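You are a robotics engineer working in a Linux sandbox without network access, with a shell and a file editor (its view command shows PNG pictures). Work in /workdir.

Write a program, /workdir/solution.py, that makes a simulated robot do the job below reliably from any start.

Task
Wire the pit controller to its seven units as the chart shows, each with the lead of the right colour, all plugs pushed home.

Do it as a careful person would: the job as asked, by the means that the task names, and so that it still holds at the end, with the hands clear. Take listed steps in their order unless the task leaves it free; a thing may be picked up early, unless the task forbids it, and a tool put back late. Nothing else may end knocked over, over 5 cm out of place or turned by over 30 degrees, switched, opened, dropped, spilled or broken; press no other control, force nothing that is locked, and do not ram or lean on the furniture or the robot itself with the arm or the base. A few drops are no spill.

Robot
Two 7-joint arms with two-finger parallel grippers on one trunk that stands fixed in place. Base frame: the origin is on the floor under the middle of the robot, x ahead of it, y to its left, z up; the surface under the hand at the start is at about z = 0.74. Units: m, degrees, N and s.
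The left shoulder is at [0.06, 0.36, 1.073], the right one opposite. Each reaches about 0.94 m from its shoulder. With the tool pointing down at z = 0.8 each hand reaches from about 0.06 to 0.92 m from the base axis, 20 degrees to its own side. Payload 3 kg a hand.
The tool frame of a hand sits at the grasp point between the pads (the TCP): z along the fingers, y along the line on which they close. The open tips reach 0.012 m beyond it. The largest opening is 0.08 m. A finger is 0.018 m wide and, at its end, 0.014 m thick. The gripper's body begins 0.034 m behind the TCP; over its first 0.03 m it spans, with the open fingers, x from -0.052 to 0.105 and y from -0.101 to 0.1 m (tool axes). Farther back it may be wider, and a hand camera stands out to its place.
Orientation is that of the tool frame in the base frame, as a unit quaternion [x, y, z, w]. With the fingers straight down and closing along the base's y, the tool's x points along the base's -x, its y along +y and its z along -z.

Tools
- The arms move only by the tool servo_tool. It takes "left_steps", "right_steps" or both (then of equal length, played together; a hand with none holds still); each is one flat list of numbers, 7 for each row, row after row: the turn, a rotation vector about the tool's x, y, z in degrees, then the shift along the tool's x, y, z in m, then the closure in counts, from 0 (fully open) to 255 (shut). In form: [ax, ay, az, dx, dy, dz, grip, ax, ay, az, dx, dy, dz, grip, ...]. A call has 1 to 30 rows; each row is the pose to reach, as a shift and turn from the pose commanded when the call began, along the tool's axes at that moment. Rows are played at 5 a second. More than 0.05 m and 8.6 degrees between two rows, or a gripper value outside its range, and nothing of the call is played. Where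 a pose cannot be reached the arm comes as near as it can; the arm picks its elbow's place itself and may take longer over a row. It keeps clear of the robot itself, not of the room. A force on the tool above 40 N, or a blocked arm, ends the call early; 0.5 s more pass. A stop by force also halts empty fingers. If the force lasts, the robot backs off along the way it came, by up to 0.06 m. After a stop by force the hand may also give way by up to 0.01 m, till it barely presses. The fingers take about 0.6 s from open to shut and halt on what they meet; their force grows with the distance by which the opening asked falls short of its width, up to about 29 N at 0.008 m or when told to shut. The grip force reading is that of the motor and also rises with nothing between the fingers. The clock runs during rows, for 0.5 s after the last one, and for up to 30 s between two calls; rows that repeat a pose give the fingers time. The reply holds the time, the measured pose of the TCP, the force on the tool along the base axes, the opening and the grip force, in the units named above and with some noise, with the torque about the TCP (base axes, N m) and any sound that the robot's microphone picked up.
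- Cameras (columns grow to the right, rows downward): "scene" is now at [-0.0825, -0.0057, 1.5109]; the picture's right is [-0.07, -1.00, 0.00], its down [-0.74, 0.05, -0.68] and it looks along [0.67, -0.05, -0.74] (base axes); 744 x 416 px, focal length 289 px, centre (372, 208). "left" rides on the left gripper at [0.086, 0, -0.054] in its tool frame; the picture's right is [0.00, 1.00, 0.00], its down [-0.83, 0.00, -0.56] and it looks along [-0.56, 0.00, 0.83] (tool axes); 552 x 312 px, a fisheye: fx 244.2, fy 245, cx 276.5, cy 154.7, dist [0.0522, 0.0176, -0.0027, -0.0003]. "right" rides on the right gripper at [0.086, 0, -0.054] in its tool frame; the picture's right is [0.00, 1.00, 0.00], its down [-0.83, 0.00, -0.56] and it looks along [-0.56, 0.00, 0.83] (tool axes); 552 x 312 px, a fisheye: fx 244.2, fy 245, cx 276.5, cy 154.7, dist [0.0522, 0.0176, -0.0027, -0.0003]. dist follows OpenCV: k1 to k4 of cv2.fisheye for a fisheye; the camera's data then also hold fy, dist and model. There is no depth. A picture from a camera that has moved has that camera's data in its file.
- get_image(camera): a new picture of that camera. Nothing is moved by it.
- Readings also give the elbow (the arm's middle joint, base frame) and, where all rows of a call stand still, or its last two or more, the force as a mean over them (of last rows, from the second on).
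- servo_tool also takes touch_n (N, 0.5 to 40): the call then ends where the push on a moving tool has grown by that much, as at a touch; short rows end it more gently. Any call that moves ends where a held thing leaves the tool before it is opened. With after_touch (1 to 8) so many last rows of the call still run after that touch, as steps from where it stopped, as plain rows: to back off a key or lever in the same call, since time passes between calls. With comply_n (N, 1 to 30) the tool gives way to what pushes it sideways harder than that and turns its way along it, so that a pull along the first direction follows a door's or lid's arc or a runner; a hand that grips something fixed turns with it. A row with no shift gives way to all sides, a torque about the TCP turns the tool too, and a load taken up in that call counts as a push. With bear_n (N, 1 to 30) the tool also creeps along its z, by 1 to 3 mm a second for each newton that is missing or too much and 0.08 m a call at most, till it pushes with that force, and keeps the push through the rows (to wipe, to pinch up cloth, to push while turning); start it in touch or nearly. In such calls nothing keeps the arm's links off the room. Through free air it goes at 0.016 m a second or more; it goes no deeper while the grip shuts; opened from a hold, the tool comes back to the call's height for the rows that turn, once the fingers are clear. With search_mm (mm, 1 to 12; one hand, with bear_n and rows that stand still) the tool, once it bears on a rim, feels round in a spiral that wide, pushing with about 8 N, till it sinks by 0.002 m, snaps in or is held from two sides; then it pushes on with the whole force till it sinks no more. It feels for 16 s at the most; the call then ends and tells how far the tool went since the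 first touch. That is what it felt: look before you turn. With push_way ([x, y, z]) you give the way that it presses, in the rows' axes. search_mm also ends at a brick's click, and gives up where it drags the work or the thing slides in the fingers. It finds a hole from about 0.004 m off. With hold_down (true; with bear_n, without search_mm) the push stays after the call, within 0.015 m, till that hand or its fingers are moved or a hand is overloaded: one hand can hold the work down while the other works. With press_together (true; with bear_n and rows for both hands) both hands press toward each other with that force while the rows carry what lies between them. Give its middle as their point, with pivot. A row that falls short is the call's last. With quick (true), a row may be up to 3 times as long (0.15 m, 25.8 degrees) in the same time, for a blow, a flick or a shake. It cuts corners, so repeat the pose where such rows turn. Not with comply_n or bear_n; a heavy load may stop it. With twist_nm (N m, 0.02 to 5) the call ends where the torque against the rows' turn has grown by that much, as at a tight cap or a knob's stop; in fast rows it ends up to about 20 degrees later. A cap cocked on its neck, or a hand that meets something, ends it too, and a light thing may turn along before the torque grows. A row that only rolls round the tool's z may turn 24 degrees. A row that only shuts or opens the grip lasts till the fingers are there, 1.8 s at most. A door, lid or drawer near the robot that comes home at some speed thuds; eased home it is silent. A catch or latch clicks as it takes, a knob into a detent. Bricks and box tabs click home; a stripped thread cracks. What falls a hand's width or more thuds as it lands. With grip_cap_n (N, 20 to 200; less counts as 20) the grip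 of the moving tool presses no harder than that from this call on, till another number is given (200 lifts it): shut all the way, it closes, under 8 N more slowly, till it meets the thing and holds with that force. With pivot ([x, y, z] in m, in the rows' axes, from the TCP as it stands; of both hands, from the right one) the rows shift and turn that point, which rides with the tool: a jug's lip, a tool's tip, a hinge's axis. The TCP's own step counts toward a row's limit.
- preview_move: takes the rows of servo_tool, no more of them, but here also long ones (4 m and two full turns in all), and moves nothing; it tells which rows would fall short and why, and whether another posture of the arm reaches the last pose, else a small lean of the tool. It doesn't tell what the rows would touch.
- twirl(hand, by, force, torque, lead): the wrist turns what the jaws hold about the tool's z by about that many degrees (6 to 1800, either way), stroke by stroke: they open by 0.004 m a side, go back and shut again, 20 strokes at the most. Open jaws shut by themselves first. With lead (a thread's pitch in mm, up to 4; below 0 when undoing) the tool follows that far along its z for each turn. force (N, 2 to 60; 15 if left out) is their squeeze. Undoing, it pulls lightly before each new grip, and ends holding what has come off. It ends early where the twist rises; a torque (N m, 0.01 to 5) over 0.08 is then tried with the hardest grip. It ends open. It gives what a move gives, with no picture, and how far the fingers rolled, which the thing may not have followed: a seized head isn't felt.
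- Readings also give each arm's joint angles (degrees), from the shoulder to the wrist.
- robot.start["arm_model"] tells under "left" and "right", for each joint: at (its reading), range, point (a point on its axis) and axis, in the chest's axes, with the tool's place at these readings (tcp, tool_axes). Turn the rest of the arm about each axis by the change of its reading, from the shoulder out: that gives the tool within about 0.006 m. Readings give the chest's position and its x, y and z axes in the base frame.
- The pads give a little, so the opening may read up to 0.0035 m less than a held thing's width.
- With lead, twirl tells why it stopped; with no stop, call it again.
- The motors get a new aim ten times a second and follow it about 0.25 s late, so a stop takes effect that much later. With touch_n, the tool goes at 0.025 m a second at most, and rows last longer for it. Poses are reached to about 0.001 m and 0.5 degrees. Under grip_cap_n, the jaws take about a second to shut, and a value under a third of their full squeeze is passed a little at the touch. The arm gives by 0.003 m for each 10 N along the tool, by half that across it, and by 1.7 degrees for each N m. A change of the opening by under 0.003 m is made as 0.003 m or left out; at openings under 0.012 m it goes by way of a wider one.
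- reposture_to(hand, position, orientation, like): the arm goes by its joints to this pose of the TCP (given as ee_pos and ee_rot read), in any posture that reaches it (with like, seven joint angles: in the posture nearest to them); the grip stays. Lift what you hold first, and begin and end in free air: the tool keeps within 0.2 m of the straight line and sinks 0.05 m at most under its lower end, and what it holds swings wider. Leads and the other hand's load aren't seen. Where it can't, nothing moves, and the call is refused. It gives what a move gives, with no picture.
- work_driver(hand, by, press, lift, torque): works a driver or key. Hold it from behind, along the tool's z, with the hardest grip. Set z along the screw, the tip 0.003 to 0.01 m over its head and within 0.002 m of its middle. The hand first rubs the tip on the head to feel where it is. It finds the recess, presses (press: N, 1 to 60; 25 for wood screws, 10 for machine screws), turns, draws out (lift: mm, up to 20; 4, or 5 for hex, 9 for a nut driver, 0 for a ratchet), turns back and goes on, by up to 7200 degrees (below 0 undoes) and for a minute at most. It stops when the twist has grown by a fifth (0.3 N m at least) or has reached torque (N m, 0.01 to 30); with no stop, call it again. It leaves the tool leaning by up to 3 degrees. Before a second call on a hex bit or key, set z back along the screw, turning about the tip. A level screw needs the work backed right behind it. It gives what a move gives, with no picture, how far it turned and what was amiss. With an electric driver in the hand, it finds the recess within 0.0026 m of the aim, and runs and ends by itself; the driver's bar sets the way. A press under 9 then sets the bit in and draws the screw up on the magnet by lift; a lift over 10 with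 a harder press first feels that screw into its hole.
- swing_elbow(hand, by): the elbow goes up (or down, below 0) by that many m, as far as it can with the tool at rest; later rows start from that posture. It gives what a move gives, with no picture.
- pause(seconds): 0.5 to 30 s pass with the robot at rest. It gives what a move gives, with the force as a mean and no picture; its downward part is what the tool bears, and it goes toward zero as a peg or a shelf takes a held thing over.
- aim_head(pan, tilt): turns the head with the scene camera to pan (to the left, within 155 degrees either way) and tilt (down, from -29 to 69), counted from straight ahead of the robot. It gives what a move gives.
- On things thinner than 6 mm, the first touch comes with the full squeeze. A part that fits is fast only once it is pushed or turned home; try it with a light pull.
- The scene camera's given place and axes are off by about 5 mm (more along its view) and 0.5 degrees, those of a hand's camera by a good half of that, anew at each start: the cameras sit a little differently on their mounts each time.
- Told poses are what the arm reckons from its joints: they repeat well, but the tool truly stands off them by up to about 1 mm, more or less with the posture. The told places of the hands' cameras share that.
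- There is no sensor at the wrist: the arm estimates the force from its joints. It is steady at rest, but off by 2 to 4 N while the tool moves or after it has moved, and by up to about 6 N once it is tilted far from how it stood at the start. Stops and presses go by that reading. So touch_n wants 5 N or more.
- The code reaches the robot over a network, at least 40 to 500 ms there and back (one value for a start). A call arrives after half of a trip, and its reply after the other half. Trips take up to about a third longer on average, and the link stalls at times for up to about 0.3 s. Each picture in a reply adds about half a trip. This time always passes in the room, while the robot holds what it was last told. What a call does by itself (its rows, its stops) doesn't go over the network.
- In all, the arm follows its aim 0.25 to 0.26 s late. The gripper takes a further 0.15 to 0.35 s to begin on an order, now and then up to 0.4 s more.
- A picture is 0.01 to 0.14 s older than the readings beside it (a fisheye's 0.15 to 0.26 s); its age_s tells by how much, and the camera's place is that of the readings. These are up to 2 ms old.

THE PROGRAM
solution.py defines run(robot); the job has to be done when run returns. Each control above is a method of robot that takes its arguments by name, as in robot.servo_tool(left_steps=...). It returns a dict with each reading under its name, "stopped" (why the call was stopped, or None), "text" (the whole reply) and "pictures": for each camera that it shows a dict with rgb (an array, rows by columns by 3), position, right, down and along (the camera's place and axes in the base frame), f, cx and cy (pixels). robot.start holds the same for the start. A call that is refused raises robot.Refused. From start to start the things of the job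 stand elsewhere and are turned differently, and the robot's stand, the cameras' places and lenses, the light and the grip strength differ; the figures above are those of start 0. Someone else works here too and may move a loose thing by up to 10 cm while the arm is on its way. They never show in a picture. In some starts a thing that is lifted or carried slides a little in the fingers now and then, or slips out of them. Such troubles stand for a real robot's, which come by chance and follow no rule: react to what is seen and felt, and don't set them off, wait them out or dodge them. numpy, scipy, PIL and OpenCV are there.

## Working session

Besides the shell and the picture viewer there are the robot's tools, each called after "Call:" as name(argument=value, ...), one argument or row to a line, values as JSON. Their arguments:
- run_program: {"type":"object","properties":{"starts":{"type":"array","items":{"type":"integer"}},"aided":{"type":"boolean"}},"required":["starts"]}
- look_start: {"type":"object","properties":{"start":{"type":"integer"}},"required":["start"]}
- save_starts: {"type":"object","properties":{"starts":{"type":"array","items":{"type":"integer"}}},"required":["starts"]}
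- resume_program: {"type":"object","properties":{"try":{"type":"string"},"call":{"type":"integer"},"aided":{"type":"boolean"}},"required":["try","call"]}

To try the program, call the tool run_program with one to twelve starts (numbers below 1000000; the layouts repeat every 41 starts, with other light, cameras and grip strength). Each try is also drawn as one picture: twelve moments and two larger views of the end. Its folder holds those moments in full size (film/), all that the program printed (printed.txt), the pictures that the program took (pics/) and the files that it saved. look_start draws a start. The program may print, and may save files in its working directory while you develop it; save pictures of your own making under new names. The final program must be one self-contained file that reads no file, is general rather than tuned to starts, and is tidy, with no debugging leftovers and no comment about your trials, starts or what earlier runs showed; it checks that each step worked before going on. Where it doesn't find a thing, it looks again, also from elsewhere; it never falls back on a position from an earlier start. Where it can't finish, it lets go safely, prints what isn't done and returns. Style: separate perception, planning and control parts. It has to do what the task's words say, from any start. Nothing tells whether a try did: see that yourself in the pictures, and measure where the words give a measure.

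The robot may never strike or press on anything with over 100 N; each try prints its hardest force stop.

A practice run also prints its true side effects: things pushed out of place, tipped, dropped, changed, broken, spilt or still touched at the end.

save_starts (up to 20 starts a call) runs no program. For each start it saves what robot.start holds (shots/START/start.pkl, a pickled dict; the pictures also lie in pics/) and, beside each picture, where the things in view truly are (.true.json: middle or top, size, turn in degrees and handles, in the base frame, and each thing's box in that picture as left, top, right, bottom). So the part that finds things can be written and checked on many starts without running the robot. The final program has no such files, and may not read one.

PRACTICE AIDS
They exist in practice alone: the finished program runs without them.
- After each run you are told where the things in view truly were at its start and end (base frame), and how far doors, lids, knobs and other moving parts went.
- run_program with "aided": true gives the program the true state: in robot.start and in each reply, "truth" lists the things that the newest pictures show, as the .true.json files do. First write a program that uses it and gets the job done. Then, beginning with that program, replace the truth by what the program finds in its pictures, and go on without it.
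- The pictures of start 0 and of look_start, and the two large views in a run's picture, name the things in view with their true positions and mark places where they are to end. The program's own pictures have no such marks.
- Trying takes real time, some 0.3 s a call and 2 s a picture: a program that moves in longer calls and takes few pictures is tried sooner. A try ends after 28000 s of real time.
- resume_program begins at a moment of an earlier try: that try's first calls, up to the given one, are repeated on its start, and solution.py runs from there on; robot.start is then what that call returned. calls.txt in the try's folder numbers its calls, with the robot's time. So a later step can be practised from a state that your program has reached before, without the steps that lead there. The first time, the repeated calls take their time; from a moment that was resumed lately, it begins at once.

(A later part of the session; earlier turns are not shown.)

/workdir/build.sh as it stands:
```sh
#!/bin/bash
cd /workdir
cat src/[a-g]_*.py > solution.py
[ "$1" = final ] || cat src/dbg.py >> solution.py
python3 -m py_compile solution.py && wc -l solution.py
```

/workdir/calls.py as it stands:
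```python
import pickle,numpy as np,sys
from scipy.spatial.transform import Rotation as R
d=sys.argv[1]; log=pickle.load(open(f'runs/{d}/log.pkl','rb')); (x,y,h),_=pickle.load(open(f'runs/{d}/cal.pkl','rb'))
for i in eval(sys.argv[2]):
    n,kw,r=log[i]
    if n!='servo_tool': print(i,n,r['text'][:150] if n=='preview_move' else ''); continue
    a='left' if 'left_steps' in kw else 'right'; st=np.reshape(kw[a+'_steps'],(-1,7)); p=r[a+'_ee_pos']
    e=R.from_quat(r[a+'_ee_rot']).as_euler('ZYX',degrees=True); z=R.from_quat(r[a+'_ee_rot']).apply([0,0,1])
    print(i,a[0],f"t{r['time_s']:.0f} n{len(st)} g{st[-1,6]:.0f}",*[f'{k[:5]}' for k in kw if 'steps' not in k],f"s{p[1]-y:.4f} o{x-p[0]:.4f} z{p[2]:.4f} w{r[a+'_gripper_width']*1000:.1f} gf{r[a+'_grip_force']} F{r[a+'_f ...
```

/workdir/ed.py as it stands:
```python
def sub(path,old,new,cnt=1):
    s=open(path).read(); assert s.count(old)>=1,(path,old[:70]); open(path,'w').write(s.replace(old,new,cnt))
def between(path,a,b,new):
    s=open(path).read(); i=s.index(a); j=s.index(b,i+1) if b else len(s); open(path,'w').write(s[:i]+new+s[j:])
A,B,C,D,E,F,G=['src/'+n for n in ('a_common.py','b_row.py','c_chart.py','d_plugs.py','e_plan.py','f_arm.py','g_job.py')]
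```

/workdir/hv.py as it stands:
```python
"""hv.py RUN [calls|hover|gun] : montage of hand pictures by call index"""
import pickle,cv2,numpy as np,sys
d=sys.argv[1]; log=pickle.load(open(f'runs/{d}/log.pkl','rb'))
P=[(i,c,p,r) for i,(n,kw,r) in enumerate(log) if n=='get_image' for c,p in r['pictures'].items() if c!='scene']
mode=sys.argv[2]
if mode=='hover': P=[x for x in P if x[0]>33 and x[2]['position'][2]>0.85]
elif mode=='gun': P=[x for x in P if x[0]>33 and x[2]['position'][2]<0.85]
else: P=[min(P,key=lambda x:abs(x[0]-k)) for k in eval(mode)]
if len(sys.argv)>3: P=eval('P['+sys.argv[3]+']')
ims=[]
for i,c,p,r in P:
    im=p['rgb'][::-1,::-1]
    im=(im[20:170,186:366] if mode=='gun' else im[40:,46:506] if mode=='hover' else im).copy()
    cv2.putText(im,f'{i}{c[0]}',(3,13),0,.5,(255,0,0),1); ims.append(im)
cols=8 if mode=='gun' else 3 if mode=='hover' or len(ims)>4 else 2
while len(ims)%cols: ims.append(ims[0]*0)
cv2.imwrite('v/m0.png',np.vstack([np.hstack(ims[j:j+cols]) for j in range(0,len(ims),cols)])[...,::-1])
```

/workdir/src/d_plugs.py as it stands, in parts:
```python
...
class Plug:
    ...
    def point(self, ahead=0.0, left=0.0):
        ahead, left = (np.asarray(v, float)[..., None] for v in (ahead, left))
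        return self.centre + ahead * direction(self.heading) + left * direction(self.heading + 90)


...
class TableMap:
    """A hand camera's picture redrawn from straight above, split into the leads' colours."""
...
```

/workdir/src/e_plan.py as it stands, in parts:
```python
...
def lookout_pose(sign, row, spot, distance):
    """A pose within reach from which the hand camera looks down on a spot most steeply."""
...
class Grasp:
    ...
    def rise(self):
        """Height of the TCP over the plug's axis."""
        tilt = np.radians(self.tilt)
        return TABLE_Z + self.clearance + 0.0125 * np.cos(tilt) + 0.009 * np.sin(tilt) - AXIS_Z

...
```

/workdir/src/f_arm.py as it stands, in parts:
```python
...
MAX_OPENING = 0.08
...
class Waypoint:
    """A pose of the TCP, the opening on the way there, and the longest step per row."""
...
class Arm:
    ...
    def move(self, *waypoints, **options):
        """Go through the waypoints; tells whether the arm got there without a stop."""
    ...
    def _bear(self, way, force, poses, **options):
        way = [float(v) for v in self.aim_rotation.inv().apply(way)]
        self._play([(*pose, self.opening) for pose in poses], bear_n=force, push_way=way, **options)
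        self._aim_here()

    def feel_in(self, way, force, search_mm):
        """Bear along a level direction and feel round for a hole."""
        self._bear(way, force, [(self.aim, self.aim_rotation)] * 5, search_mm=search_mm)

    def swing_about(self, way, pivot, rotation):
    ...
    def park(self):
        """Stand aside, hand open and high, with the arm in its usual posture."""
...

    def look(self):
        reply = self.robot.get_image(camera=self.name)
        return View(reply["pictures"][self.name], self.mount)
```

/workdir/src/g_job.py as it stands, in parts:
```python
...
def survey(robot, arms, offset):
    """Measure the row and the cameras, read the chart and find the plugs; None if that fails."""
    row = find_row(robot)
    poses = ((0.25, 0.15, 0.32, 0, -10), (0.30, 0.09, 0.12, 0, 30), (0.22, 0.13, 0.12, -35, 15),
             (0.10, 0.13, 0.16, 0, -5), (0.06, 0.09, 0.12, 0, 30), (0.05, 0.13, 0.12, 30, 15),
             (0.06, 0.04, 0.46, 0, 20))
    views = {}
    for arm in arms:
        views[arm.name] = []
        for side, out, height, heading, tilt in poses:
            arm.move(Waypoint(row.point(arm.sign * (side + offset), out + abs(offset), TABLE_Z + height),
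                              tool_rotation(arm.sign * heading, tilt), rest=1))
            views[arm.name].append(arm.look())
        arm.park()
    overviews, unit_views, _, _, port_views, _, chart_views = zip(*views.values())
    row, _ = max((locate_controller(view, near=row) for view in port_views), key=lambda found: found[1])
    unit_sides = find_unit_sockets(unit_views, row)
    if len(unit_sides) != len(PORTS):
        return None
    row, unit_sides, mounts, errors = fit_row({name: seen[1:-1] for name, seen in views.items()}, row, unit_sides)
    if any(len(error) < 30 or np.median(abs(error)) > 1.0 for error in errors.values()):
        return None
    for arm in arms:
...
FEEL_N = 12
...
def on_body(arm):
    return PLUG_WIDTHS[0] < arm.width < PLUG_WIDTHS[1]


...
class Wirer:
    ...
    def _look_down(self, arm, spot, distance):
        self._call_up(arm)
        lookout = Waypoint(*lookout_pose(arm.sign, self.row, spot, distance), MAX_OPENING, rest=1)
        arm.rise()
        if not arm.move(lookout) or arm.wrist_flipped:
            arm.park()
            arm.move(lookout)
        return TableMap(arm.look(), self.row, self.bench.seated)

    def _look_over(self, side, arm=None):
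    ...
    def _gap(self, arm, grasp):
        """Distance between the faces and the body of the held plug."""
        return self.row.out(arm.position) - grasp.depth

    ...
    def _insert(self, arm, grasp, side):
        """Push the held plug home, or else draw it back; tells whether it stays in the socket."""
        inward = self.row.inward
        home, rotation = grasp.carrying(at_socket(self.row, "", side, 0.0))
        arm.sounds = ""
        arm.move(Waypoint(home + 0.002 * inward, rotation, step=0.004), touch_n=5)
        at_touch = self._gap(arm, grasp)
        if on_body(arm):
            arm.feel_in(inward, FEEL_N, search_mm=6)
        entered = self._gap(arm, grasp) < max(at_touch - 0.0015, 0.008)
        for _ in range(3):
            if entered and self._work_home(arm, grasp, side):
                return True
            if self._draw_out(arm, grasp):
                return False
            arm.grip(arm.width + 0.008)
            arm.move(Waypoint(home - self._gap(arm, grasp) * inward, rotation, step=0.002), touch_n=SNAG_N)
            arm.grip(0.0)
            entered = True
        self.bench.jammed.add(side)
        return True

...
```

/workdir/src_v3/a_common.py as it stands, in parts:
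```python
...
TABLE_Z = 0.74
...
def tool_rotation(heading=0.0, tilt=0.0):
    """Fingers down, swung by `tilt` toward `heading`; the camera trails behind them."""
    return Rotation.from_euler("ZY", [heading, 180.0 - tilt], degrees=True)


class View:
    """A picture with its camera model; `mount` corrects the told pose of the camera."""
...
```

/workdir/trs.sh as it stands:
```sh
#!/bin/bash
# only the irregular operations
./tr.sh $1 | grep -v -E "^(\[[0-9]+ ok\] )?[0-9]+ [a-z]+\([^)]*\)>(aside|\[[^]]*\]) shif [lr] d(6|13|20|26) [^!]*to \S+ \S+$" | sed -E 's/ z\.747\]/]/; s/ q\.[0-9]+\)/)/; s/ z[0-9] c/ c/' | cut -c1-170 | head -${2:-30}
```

```bash
cd /workdir && cat kin.py; cat short.py; ./trs.sh 017_start91 60
```

```text
import pickle,numpy as np
exec(open('src/a_common.py').read())
log=pickle.load(open('runs/010_start26/log.pkl','rb')); AM=log[0][2]['arm_model']; CH=np.array(log[0][2]['chest position'])
def fk(a,q):
    m=AM[a]; R=np.eye(3); t=np.zeros(3); ax=[]; pt=[]
    for p,w,d in zip(np.array(m['point']),np.array(m['axis']),np.radians(np.array(q)-m['at'])):
        ax.append(R@w); pt.append(R@p+t+CH)
        r=Rotation.from_rotvec(w*d).as_matrix(); t=t+R@(p-r@p); R=R@r
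    return R@m['tcp']+t+CH, R@np.array(m['tool_axes']).T, np.array(ax), np.array(pt)
def jac(a,q):
    p,R,ax,pt=fk(a,q); return p,R,np.vstack([np.cross(ax,p-pt).T,0.3*ax.T]),pt
def ik(a,pos,rot,q,it=60,pull=0.0,like=None):
    q=np.array(q,float); rg=np.array(AM[a]['range'])
    for k in range(it):
        p,R,J,_=jac(a,q); e=np.r_[pos-p,0.3*(rot*Rotation.from_matrix(R).inv()).as_rotvec()]
        n=np.linalg.norm(e)
        if n<2e-4 and (not pull or k>it-3): break
        Jp=J.T@np.linalg.inv(J@J.T+1e-4*np.eye(6)); dq=Jp@(e*min(1,0.04/max(n,1e-9)))
        if pull and k<it-8:
            u=(q-rg.mean(1))/(np.ptp(rg,axis=1)/2); g=-(u**7)/np.ptp(rg,axis=1)*300 if like is None else np.radians(like-q)
            dq+=np.clip(pull*(np.eye(7)-Jp@J)@g,-.1,.1)
        q=np.clip(q+np.degrees(dq),*rg.T)
    return q,n
if __name__=='__main__':
    r=log[300][2]; print(fk('right',r['right_joint angles'])[0],r['right_ee_pos'],fk('right',r['right_joint angles'])[3][3],r['right_elbow'])
    print(AM['left']['range'])
    for a,sg in (('right',-1),):
      for name,seed in (('P',[60,50,-60,125,110,50,-90]),('N',[-60,50,60,125,-110,50,90])):
        print(a,name)
        for x,y in ((.45,.1),(.45,-.15),(.45,-.36),(.45,-.55),(.58,.1),(.58,-.36),(.75,0),(.75,-.5)):
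            s=f'{x} {y}:'
            for h in (-60,0,60):
                q,n=ik(a,np.array([x,y,.76]),tool_rotation(h,30),seed,it=100,pull=0.5)
                s+=f' {"X" if n>1e-3 else ""}{np.round(q).astype(int).tolist()}'.replace(', ',',')
                if h==0: s+=f' el{np.round(fk(a,q)[3][3],2)}'
            print(s)
import pickle,glob,re,sys,numpy as np
for d in sorted(glob.glob(f'runs/{sys.argv[1]}*')):
    log=pickle.load(open(d+'/log.pkl','rb')); (x,y,h),_=pickle.load(open(d+'/cal.pkl','rb')); out=[]
    for i,(n,kw,r) in enumerate(log):
        if n=='servo_tool':
            k=[k for k in r if 'out of reach' in k or 'kept' in k]
            a='left' if 'left_steps' in kw else 'right'; p=r[a+'_ee_pos']
            if k:
                m=re.search(r'row \d+: (.*?)(\(1 is.*?\))?; short by (\S+) m and (\S+)',str(r[k[0]]))
                out.append(f"{i}{a[0]} {'H' if r[a+'_gripper_width']<0.02 else ''} x{p[0]:.2f} y{p[1]:.2f} z{p[2]:.2f} j56 {r[a+'_joint angles'][4]:.0f},{r[a+'_joint angles'][5]:.0f} "+(f'{m[1][:22]} {m[3]} {m[4]}' if m else str(r[k[0]])[:60]))
            elif r['stopped'] and 'limit' in r['stopped']: out.append(f"{i}{a[0]} FORCE {re.search(r'at (\d+) N',r['stopped'])[1]} s{p[1]-y:.3f} o{x-p[0]:.3f} z{p[2]:.3f} {[k for k in kw if 'steps' not in k]}")
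    print(d[5:],round(x,3),len(out),' | '.join(out[:8]))
(black red green white purple blue yellow)
[2 ok] 138 red(s-.166 o.110 h17)>LIFT noplan
179 red(s-.113 o.128 h17)>LIFT shif l d13 c.30 to s.262 o.090
[1 ok] 210 red(s.264 o.094 h2)>S.285 _insert!w14.6 [s.289 o.131 z.791] plug l d23 c.15 FAIL
278 white  notfound
282 green(s-.236 o.070 h-49)>S.000 _insert!w14.3 [s-.001 o.063 z.787] plug r d26 turn10 c.33 FAIL
[2 ok] 343 white(s-.098 o.171 h-46)>LIFT _carry!w14.3 [s-.092 o.175 z.771]  STOP shif r d6 turn15 V c.85 to s-.375 o.105 FAIL
359 white(s.016 o.149 h17)>LIFT shif r d13 V c.10 to s-.113 o.105
[4 ok]
```

```bash
cd /workdir && python3 - <<'P'
import pickle,numpy as np,re
log=pickle.load(open('runs/017_start118/log.pkl','rb'))
for i,(n,kw,r) in enumerate(log[:40]):
    if n in('servo_tool','reposture_to'):
        a='left' if ('left_steps' in kw or kw.get('hand')=='left') else 'right'
        k=[k for k in r if 'out of reach' in k or 'kept' in k]
        print(i,n[:5],a[0],np.round(r[a+'_ee_pos'],3),np.round(r[a+'_joint angles']).astype(int),(str(r[k[0]])[:110] if k else ''))
P
python3 calls.py 017_start91 "range(212,240)" | cut -c1-200
```

```text
1 servo l [0.449 0.5   1.07 ] [ -6 -24 -13 143  -6  60 -15] 
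2 servo r [ 0.45  -0.5    1.071] [ -3 -24 -16 143  -7  61 -14] 
4 servo l [0.51  0.225 1.06 ] [  8  -7   8 127   4  70  14] 
6 servo l [0.569 0.275 0.86 ] [ 59  31 -60 140 -67 -24  82] 
8 servo l [0.529 0.195 0.86 ] [  44   31  -38  117 -131  -33  117] 
10 servo l [0.529 0.193 0.86 ] [  45   31  -38  117 -131  -33  118] row 1 (row 1: joint 6, 7 at its end (1 is at the shoulder); short by 0.019 m and 6.0 degrees)
12 servo l [0.54  0.149 0.86 ] [  62   37  -54  119 -113  -33  119] row 2 (row 2: joint 6, 7 at its end (1 is at the shoulder); short by 0.01 m and 2.0 degrees)
14 servo l [0.54  0.148 0.858] [  63   37  -54  120 -113  -32  119] row 1 (row 1: joint 6, 7 at its end (1 is at the shoulder); short by 0.013 m and 6.0 degrees)
16 servo l [0.539 0.147 0.862] [  64   37  -55  119 -112  -33  120] row 1 (row 1: joint 6, 7 at its end (1 is at the shoulder); short by 0.037 m and 2.0 degrees)
18 servo l [0.539 0.148 0.87 ] [  65   36  -56  120 -113  -33  119] row 1 (row 1: joint 6, 7 at its end (1 is at the shoulder); short by 0.02 m and 1.0 degrees)
19 servo l [0.533 0.165 0.879] [  65   34  -58  122 -114  -33  119] row 1 (row 1: joint 6, 7 at its end (1 is at the shoulder); short by 0.02 m and 2.0 degrees)
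20 repos l [0.45 0.5  1.07] [-29 -23   9 143   4  60 -23] 
21 servo r [ 0.51  -0.275  1.06 ] [  9  -9   1 129   2  70   9] 
23 servo r [ 0.57  -0.325  0.86 ] [ 31  19 -32 150 -28 -18  32] 
25 servo r [ 0.53  -0.245  0.86 ] [-42  17  48 148 -32   9   0] 
27 servo r [ 0.53  -0.125  0.9  ] [-22  19  48 128 -17  44  38] 
29 servo r [ 0.57  -0.085  0.86 ] [  9  23  16 128 -83  17 101] 
31 servo r [ 0.53  -0.075  0.86 ] [  5  21  27 129 -45  33  98] 
33 servo r [ 0.62  -0.085  1.201] [ -5   1  33 104 -11  58  33] 
35 servo r [ 0.449 -0.5    1.07 ] [-20 -23   0 143   1  60 -20] 
37 servo l [0.49  0.245 1.06 ] [-16 -13  28 131   9  70   8] 
39 servo l [0.55  0.296 0.86 ] [ -19   16   18  136 -119    4  114] 
212 preview_move every row is in reach
213 l t451 n9 g159 s0.2637 o0.1052 z0.8015 w30.3 gf0.1 F[1.7, -1.1, 1.5]  
214 l t454 n10 g159 touch s0.2641 o0.1056 z0.7591 w30.3 gf0.1 F[1.9, -0.9, 2.9]   the force on the tool changed by as much as was asked; the 
215 l t456 n3 g255 s0.2639 o0.1056 z0.7592 w14.3 gf27.0 F[1.7, -1.1, 1.6]  
216 l t456 n1 g255 s0.2639 o0.1057 z0.7643 w14.3 gf26.7 F[1.0, 0.0, 1.3]  
217 l t464 n9 g255 touch s0.2847 o0.0618 z0.7915 w14.3 gf27.0 F[1.0, 0.0, -0.1]  
218 get_image 
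219 l t466 n10 g255 touch s0.2852 o0.0549 z0.7914 w14.3 gf26.7 F[-0.4, -0.3, -0.3]   the force on the tool changed by as much as was asked; the 
220 l t483 n5 g255 bear_ push_ searc s0.2887 o0.0517 z0.7963 w14.3 gf26.8 F[-8.5, 0.3, -0.2]   [0.0032, 0.0039, 0.0045]
221 l t484 n5 g255 bear_ push_ s0.2901 o0.0536 z0.7922 w14.3 gf27.3 F[-6.6, 0.8, 2.8]  
222 l t487 n8 g255 bear_ push_ s0.2900 o0.0532 z0.7925 w14.3 gf27.2 F[-26.5, 1.4, 8.7]  
223 l t488 n5 g255 bear_ push_ s0.2896 o0.0539 z0.7904 w14.3 gf27.0 F[-7.9, 0.5, 3.5]  
224 l t493 n22 g255 bear_ push_ s0.2899 o0.0419 z0.7915 w14.6 gf26.8 F[-24.8, 2.6, 9.9]  
225 l t495 n5 g255 bear_ push_ s0.2896 o0.0433 z0.7865 w14.3 gf27.3 F[-8.1, 1.5, 3.7]  
226 l t498 n22 g255 bear_ push_ s0.2887 o0.0152 z0.7876 w14.6 gf27.5 F[0.1, -0.2, 2.9]   the force on the tool passed its limit at 40 N (the reading
227 l t500 n8 g255 bear_ push_ s0.2888 o0.0518 z0.7891 w14.6 gf27.0 F[3.2, -0.3, 0.9]  
228 l t505 n22 g255 bear_ push_ s0.2888 o0.1319 z0.7908 w14.6 gf27.3 F[1.1, -1.5, 1.0]  
229 l t508 n3 g255 touch s0.2629 o0.1048 z0.8068 w14.6 gf27.5 F[0.7, -1.7, 1.1]  
230 l t509 n10 g255 touch s0.2625 o0.1044 z0.7890 w14.6 gf27.6 F[0.5, -1.0, 0.4]   the force on the tool changed by as much as was asked; the 
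231 l t510 n4 g255 touch s0.2628 o0.1051 z0.7888 w14.6 gf26.9 F[-0.3, -0.4, 1.2]   the force on the tool changed by as much as was asked; the 
232 l t512 n3 g159 s0.2628 o0.1050 z0.7888 w29.6 gf0.1 F[0.3, -0.9, 0.0]  
233 l t517 n3 g159 touch s0.2629 o0.1051 z0.8898 w29.6 gf0.0 F[1.9, -1.2, -0.1]  
234 l t519 n7 g0 s0.2636 o0.0920 z0.9181 w79.9 gf0.0 F[0.0, -1.0, 0.6]  
235 get_image 
236 preview_move every row is in reach
237 l t522 n9 g159 s0.2681 o0.0923 z0.8024 w29.6 gf0.1 F[1.6, -1.3, -0.1]  
238 l t525 n10 g159 touch s0.2685 o0.0920 z0.7572 w29.6 gf0.0 F[1.1, -0.8, 1.6]  
239 l t526 n3 g255 s0.2685 o0.0919 z0.7574 w14.3 gf27.3 F[1.4, -0.6, 1.9]  
```

```bash
cd /workdir && python3 - <<'P'
import pickle,numpy as np,re,glob
rows=[]
for d in sorted(glob.glob('runs/01[27]_*')):
    try: log=pickle.load(open(d+'/log.pkl','rb')); (x,y,h),_=pickle.load(open(d+'/cal.pkl','rb'))
    except: continue
    for i,(n,kw,r) in enumerate(log):
        if n=='servo_tool' and 'search_mm' in kw:
            a='left' if 'left_steps' in kw else 'right'
            p0=np.array(log[i-1][2][a+'_ee_pos']); p=np.array(r[a+'_ee_pos'])
            dt=r['time_s']-log[i-1][2]['time_s']
            snap=next((k for k in range(0,14) if i+k<len(log) and 'snap' in str(log[i+k][2].get('heard',''))),None)
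            rows.append((dt,d[5:],i,(p-p0)*1000,x-p0[0],snap,[ (k,v) for k,v in r.items() if 'went' in k]))
rows.sort(key=lambda r:r[0])
print(len(rows)); print(np.round([r[0] for r in rows]).astype(int))
for r in rows:
    if r[0]>9 or r[5] is None or r[5]>1 or r[3][0]<5: print(f'{r[0]:.0f}',r[1],r[2],np.round(r[3],1),round(r[4],4),r[5])
print(log[[i for i,l in enumerate(log) if 'search_mm' in l[1]][0]][2]['text'][-500:])
P
python3 hv.py 017_start91 "[211,218,235]"
```

```text
147
[ 3  3  3  3  3  3  3  3  3  3  3  3  3  3  3  3  3  3  3  3  3  3  3  3
  3  3  3  3  3  3  3  3  3  3  3  3  3  3  3  3  3  3  3  3  3  3  3  3
  3  3  3  3  3  3  4  4  4  4  4  4  4  4  4  4  4  4  4  4  4  4  4  4
  4  4  4  4  4  4  4  4  4  4  4  4  4  4  4  4  4  4  4  5  5  5  5  5
  5  5  5  6  6  6  6  6  6  6  7  7  7  8  8  9  9  9  9 10 10 10 10 10
 10 10 10 10 10 11 12 13 13 17 17 17 17 17 17 17 17 17 18 18 18 18 18 18
 18 18 18]
3 012_start55 236 [ 6.6 -0.8  0.9] 0.0395 2
3 012_start67 454 [ 6.2 -0.3  0.6] 0.0441 4
3 017_start96 495 [9.  0.6 1. ] 0.055 3
3 012_start46 164 [16.2  0.2  0.7] 0.0528 2
3 012_start44 482 [ 8.8 -0.1 -0.2] 0.0457 2
4 012_start50 111 [ 9.1 -0.4  1.2] 0.0483 2
4 012_start46 262 [16.9 -0.4  0.2] 0.0556 2
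4 012_start78 195 [18.8 -1.3  0.9] 0.0548 2
4 017_start91 449 [18.1 -0.4  0.4] 0.0559 3
5 012_start55 467 [18.  -0.8  0.3] 0.0558 2
5 017_start96 460 [ 8.3 -1.2  3.3] 0.0424 2
6 012_start78 74 [12.2 -0.1 -1.4] 0.0569 None
6 017_start91 560 [ 8.9 -0.2  1.2] 0.0452 3
6 012_start77 700 [ 6.3 -1.7  2.4] 0.0585 6
6 012_start67 338 [ 7.6 -1.4 -2.9] 0.0409 12
7 012_start46 426 [ 7.9 -1.3  0.9] 0.038 2
7 012_start50 174 [ 9.2  0.3 -4.4] 0.0564 None
7 012_start44 226 [ 3.9 -0.5  1.4] 0.0382 6
9 012_start44 209 [ 4.3 -0.8  0.6] 0.0365 1
9 012_start67 420 [ 5.  -1.6 -0.9] 0.0372 1
10 012_start44 151 [ 7.3 -0.5 -2. ] 0.0389 1
10 017_start96 273 [ 7.8 -1.5  1.8] 0.0392 2
10 012_start46 202 [ 8.3 -1.7 -0.3] 0.0401 1
10 012_start50 683 [ 3.8 -1.  -0.1] 0.036 1
10 017_start91 527 [ 8.2 -0.1  1.8] 0.0394 1
10 012_start55 542 [ 8.2 -1.2 -1.4] 0.0421 1
10 012_start59 226 [7.3 0.9 0.5] 0.044 1
10 017_start96 100 [ 6.4 -0.6 -0.4] 0.0418 2
10 017_start96 257 [ 8.5 -1.3 -1. ] 0.0384 2
10 012_start77 514 [7.  0.5 1.6] 0.0446 1
11 012_start78 179 [ 7.2 -0.2  1.4] 0.0452 1
12 012_start59 84 [ 7.1 -0.8 -0.7] 0.0446 1
13 012_start44 133 [ 4.1 -2.4  3.3] 0.04 4
13 017_start96 334 [15.6 -0.2 -2.2] 0.0525 4
17 012_start44 416 [ 0.8 -7.1 -0.5] 0.0559 None
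17 012_start50 349 [ 3.2 -1.1  1.8] 0.0381 6
17 012_start44 439 [ 0.3 -1.2  6.6] 0.0559 None
17 017_start91 220 [3.2 3.5 4.9] 0.0549 None
17 012_start44 340 [ 0.3 -1.8  5.9] 0.051 None
17 012_start44 368 [ 0.3 -5.6 -0.8] 0.0535 None
17 012_start44 463 [4.1 3.2 5.4] 0.0582 None
17 012_start46 311 [6.3 0.6 3.7] 0.0537 8
17 012_start78 342 [6.5 0.8 1.9] 0.0363 1
18 012_start50 461 [10.4 -0.2  2.6] 0.0505 None
18 012_start55 527 [ 5.1 -0.6  1.9] 0.0348 1
18 012_start78 243 [ 5.3 -0.1 -1.4] 0.0363 6
18 017_start91 292 [ 9.7 -2.   0.7] 0.0432 None
18 017_start91 385 [ 9.2 -0.6 -0.2] 0.04 2
18 012_start67 435 [ 7.3 -0.9  0.2] 0.0442 2
18 012_start50 387 [ 8.4 -0.7 -3.1] 0.0481 None
18 012_start50 731 [ 7.3 -0.7 -0.1] 0.0438 1
18 012_start78 122 [ 7.1 -0.5  0.6] 0.0428 1
0.1
right_joint angles: [-12.7, -23.3, -6.6, 143.0, -3.2, 60.2, -17.2]
right_elbow: [0.0089, -0.3582, 1.3961]
left joints allow a turn about the tool's z of: [310.0, -40.0]
the left tool went since the first touch: [0.0015, -0.0007, -0.0007]
chest position: [-0.0001, -0.0003, 1.073]
chest axes: [[1.0, 0.0, 0.0], [0.0, 1.0, 0.0], [0.0, 0.0, 1.0]]
head pan, tilt: [2.6, 47.9]
stopped in row 5 (left hand): it sank and bears again, or is held from two sides; the commanded pose is now the measured one
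```

View /workdir/v/m0.png

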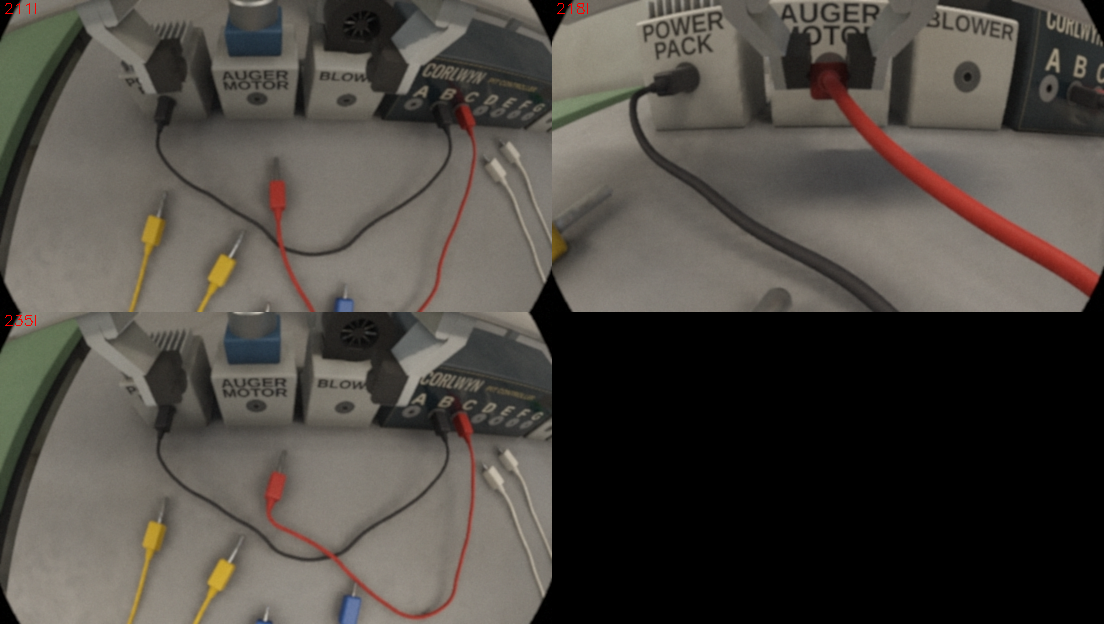

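```bash
cd /workdir && python3 - <<'P'
import pickle,numpy as np,re,glob,collections
c=collections.Counter()
for d in sorted(glob.glob('runs/01[27]_*')):
    try: log=pickle.load(open(d+'/log.pkl','rb')); (x,y,h),_=pickle.load(open(d+'/cal.pkl','rb'))
    except: continue
    for i,(n,kw,r) in enumerate(log):
        if n=='servo_tool' and 'search_mm' in kw:
            dt=r['time_s']-log[i-1][2]['time_s']
            c[(re.sub(r'row \d','',str(r['stopped']))[:130],dt>16)]+=1
for k,v in c.items(): print(v,k)
P
```

```text
77 ('stopped in  (right hand): it sank and bears again, or is held from two sides; the commanded pose is now the measured one', False)
52 ('stopped in  (left hand): it sank and bears again, or is held from two sides; the commanded pose is now the measured one', False)
18 ('None', True)
```

```bash
cd /workdir && python3 calls.py 017_start91 "list(range(286,312))+list(range(316,324))" | cut -c1-170
```

```text
286 r t633 n10 g147 touch s-0.2263 o0.0782 z0.7580 w34.0 gf0.1 F[-2.1, -0.2, -1.2]  
287 r t634 n3 g255 s-0.2262 o0.0782 z0.7576 w14.3 gf27.4 F[-2.6, 1.0, -0.9]  
288 r t635 n1 g255 s-0.2265 o0.0783 z0.7616 w14.3 gf27.2 F[-2.1, 0.6, -3.6]  
289 r t656 n18 g255 touch s-0.0006 o0.0634 z0.7902 w14.3 gf27.1 F[-3.1, 1.8, -0.2]  
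290 get_image 
291 r t658 n10 g255 touch s-0.0003 o0.0432 z0.7897 w14.3 gf26.8 F[-2.9, 1.1, -0.8]   the force on the tool changed by as much as was asked; the 
292 r t676 n5 g255 bear_ push_ searc s-0.0023 o0.0335 z0.7904 w14.3 gf26.8 F[-11.5, 6.3, 6.5]   [0.0054, -0.0016, -0.001]
293 r t678 n8 g255 bear_ push_ s-0.0020 o0.0329 z0.7895 w14.3 gf26.4 F[-25.8, 3.7, 9.7]  
294 r t680 n5 g255 bear_ push_ s-0.0022 o0.0333 z0.7889 w14.3 gf26.5 F[-6.9, 7.4, 6.1]  
295 r t685 n22 g255 bear_ push_ s-0.0020 o0.0306 z0.7873 w14.3 gf27.0 F[-29.1, 4.0, 10.1]  
296 r t686 n5 g255 bear_ push_ s-0.0020 o0.0309 z0.7870 w14.3 gf26.8 F[-6.2, 6.5, 8.2]  
297 r t691 n22 g255 bear_ push_ s-0.0018 o0.0307 z0.7869 w14.3 gf27.5 F[-30.4, 1.9, 14.4]  
298 r t693 n5 g255 bear_ push_ s-0.0017 o0.0300 z0.7884 w14.3 gf27.9 F[-3.6, 7.0, 4.7]  
299 r t696 n22 g255 bear_ push_ s-0.0011 o0.0252 z0.7850 w14.3 gf27.5 F[-4.7, -1.9, 0.9]   the force on the tool passed its limit at 40 N (the reading
300 r t697 n5 g255 bear_ push_ s-0.0011 o0.0257 z0.7843 w14.3 gf26.7 F[-11.8, -0.3, 8.4]  
301 r t702 n22 g255 bear_ push_ s-0.0011 o0.0250 z0.7840 w14.3 gf27.0 F[-30.6, -4.5, 13.9]  
302 r t704 n5 g255 bear_ push_ s-0.0010 o0.0253 z0.7868 w14.3 gf27.3 F[-10.5, -0.8, 3.1]  
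303 r t709 n22 g255 bear_ push_ s-0.0009 o0.0251 z0.7866 w14.3 gf27.1 F[-29.9, -4.0, 9.3]  
304 r t711 n8 g255 bear_ push_ s-0.0013 o0.0634 z0.7866 w14.3 gf27.0 F[-1.6, 0.5, -1.0]  
305 r t721 n9 g255 touch s-0.2263 o0.0781 z0.8259 w14.3 gf26.8 F[0.5, 2.5, -2.4]  
306 r t724 n14 g255 touch s-0.2265 o0.0786 z0.7586 w14.3 gf27.6 F[-1.2, 0.7, 0.2]  
307 r t726 n3 g147 s-0.2265 o0.0782 z0.7581 w34.3 gf0.1 F[-0.4, 1.3, 0.2]  
308 r t732 n3 g147 touch s-0.2270 o0.0794 z0.8902 w34.3 gf0.0 F[-0.6, 0.2, -0.9]  
309 r t734 n9 g0 s-0.2337 o0.0669 z0.9187 w79.9 gf0.0 F[-0.7, 3.3, -1.6]  
310 get_image 
311 preview_move every row is in reach
316 r t763 n18 g255 touch s-0.0011 o0.0633 z0.7898 w14.3 gf26.9 F[-1.6, 2.4, 0.6]  
317 get_image 
318 r t766 n10 g255 touch s-0.0012 o0.0381 z0.7888 w14.3 gf26.4 F[-2.4, -0.5, -1.1]   the force on the tool changed by as much as was asked; the 
319 r t769 n5 g255 bear_ push_ searc s-0.0007 o0.0313 z0.7894 w14.3 gf26.5 F[-1.2, 0.8, -1.0]   it sank and bears again, or is held from two sides; the com [0.0054, 0.000
320 r t771 n8 g255 bear_ push_ s-0.0006 o0.0265 z0.7894 w14.3 gf26.5 F[-23.9, -4.1, 3.5] snap 
321 r t773 n3 g182 s-0.0006 o0.0265 z0.7894 w23.1 gf0.2 F[-3.8, 0.3, -1.5]  
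322 r t777 n4 g182 touch s-0.0009 o0.0474 z0.8578 w23.1 gf0.0 F[-2.1, 1.1, -3.1]  
323 r t779 n1 g182 touch s-0.0013 o0.0468 z0.8899 w23.1 gf0.0 F[-1.0, 1.9, -3.0]  
```

```bash
cd /workdir && grep -n -E "^(1[3-7][0-9]|27[0-9]|28[0-2])-" runs/017_start91/trace.txt | cut -c1-200; python3 hv.py 017_start91 "[282,290]"
```

```text
55:133-132 t297 wiring_order (yellow red green purple white blue) -> (red green white purple blue yellow) 
56:133-134 t299 look_about red -> None 
57:135-134 t299 wiring_order (yellow red green purple white blue) -> (red green white purple blue yellow) 
58:135-134 t299 make_room (red green white purple blue yellow) -> None 
59:135-137 t308 _touches_others red -> True 
60:138-139 t310 _find red -> (red(s-0.166 o0.110 h17 q0.78)>LIFT) 
61:140-178 t318 _plan_shift red(s-0.166 o0.110 h17 q0.78)>LIFT () 1.2000 -> None 
62:179-180 t326 _find red -> (red(s-0.113 o0.128 h17 q0.77)>LIFT) 
68:138-194 t408 _lift_free red 0 -> None 
98:135-248 t550 wire red -> True 
110:270-272 t603 _close_at right ([s-0.014 o0.081 z0.757]) 0.0280 -> 0.0008  | w14.3 [s-0.013 o0.080 z0.758] thud 
111:274-274 t609 _carry right ([s-0.014 o0.101 z0.769]) ([s-0.014 o0.101 z0.825]) ([s-0.009 o0.111 z0.825]) ([s-0.001 o0.125 z0.825]) ([s0.007 o0.140 z0.825]) ([s0.012 o0.150 z0.825]) -> True  | w14.3
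112:275-277 t620 _put_down white(s-0.014 o0.081 h0 q0.71)>aside right G(d13 turn0 tilt0 w28 z4 c0.01) white(s0.012 o0.150 h0 q1.00) ([s0.012 o0.150 z0.757]) -> None  | w28.2 [s0.013 o0.150 z0.891] thu
113:270-277 t620 _shift white(s-0.014 o0.081 h0 q0.71)>aside right G(d13 turn0 tilt0 w28 z4 c0.01) white(s0.012 o0.150 h0 q1.00) -> True  | w28.2 [s0.013 o0.150 z0.891] thud 
114:278-279 t622 _find white -> None 
116:280-281 t625 _touches_others green -> False 
117:282-283 t627 _find green -> (green(s-0.236 o0.070 h-49 q0.71)>S0.000) 
145:282-338 t814 _plug_in_ends green -> None 
146:280-338 t814 wire green -> True 
```

```bash
cd /workdir && rm -rf src_v4 && cp -r src src_v4 && python3 - <<'P'
from ed import *
sub(F,'''    def look(self):
        reply = self.robot.get_image(camera=self.name)
        return View(reply["pictures"][self.name], self.mount)
''','''    def look(self):
        reply = self.robot.get_image(camera=self.name)
        return View(reply["pictures"][self.name], self.mount)

    def look_from(self, position, rotation):
        """A picture from this pose; an arm that gets stuck or twisted on the way starts afresh from aside."""
        lookout = Waypoint(position, rotation, MAX_OPENING, rest=1)
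        if not self.move(lookout) or self.wrist_flipped:
            self.park()
            self.move(lookout)
        return self.look()
''')
sub(G,'''        lookout = Waypoint(*lookout_pose(arm.sign, self.row, spot, distance), MAX_OPENING, rest=1)
        arm.rise()
        if not arm.move(lookout) or arm.wrist_flipped:
            arm.park()
            arm.move(lookout)
        return TableMap(arm.look(), self.row, self.bench.seated)
''','''        arm.rise()
        return TableMap(arm.look_from(*lookout_pose(arm.sign, self.row, spot, distance)), self.row, self.bench.seated)
''')
sub(G,'''        views[arm.name] = []
        for side, out, height, heading, tilt in poses:
            arm.move(Waypoint(row.point(arm.sign * (side + offset), out + abs(offset), TABLE_Z + height),
                              tool_rotation(arm.sign * heading, tilt), rest=1))
            views[arm.name].append(arm.look())
        arm.park()
''','''        views[arm.name] = [arm.look_from(row.point(arm.sign * (side + offset), out + abs(offset), TABLE_Z + height),
                                         tool_rotation(arm.sign * heading, tilt))
                           for side, out, height, heading, tilt in poses]
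        arm.park()
''')
sub(G,"(0.06, 0.04, 0.46, 0, 20))","(0.06, 0.04, 0.46, 0, 29))")
sub(G,'''        at_touch = self._gap(arm, grasp)
        if on_body(arm):
            arm.feel_in(inward, FEEL_N, search_mm=6)
        entered = self._gap(arm, grasp) < max(at_touch - 0.0015, 0.008)
''','''        at_touch = self._gap(arm, grasp)
        entered = (on_body(arm) and arm.feel_in(inward, FEEL_N, search_mm=6)
                   and self._gap(arm, grasp) < max(at_touch - 0.0015, 0.008))
''')
sub(F,'''        """Bear along a level direction and feel round for a hole."""
        self._bear(way, force, [(self.aim, self.aim_rotation)] * 5, search_mm=search_mm)
''','''        """Bear along a level direction and feel round for a hole; false if the spiral ran out to its rim."""
        start = self.position
        self._bear(way, force, [(self.aim, self.aim_rotation)] * 5, search_mm=search_mm)
        return bool(self.stopped) or np.linalg.norm(np.cross(way, self.position - start)) < 0.0008 * search_mm
''')
P
./build.sh; cat ins.py | head -20
```

```text
1830 solution.py
import pickle,numpy as np,sys,re
allrows='all' in sys.argv
for d in [a for a in sys.argv[1:] if a!='all']:
    log=pickle.load(open(f'runs/{d}/log.pkl','rb')); (x,y,h),_=pickle.load(open(f'runs/{d}/cal.pkl','rb'))
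    col=None; out=[]; n=0
    for l in open(f'runs/{d}/trace.txt'):
        m=re.search(r' _find (\w+).*?h(\S+)',l)
        if m: col=m[1]; hd=m[2]
        m=re.match(r'(\d+)-(\d+) t\d+ _insert (\w+) G\(d(\d+) turn(\S+).* z(\S+) c\S+ (\S+) -> (\w+)',l)
        if not m: continue
        a=m[3]; s=f'{m[1]} {col[:3]} {a[0]} h{hd} t{m[5]} z{m[6]}:'; p0=np.array(log[int(m[1])-2][2][a+'_ee_pos']); k=0
        for i in range(int(m[1]),int(m[2])+1):
            nn,kw,r=log[i]
            if nn!='servo_tool' or not('touch_n' in kw or 'bear_n' in kw): continue
            p=r[a+'_ee_pos']; go=(x-p[0])-(p[1]-y)*np.radians(h); k+=1
            s+=f" {'S' if 'search_mm' in kw else 'T' if 'touch_n' in kw else 'P'}{go*1000-int(m[4]):.1f}"+(f"({r["time_s"]-log[i-1][2]["time_s"]:.0f}s {(p[1]-p0[1])*1000:.1f},{(p[2]-p0[2])*1000:.1f})" if 'search_mm' in kw else '')+('*' if 'snap' in (r.get('heard') or '') else '')
        n+=1
        if allrows or k>3 or m[8]!='True': out.append(s)
    print(d,n)
    for i in range(0,len(out),2): print('  '+' | '.join(f'{o:66s}' for o in out[i:i+2]))
```

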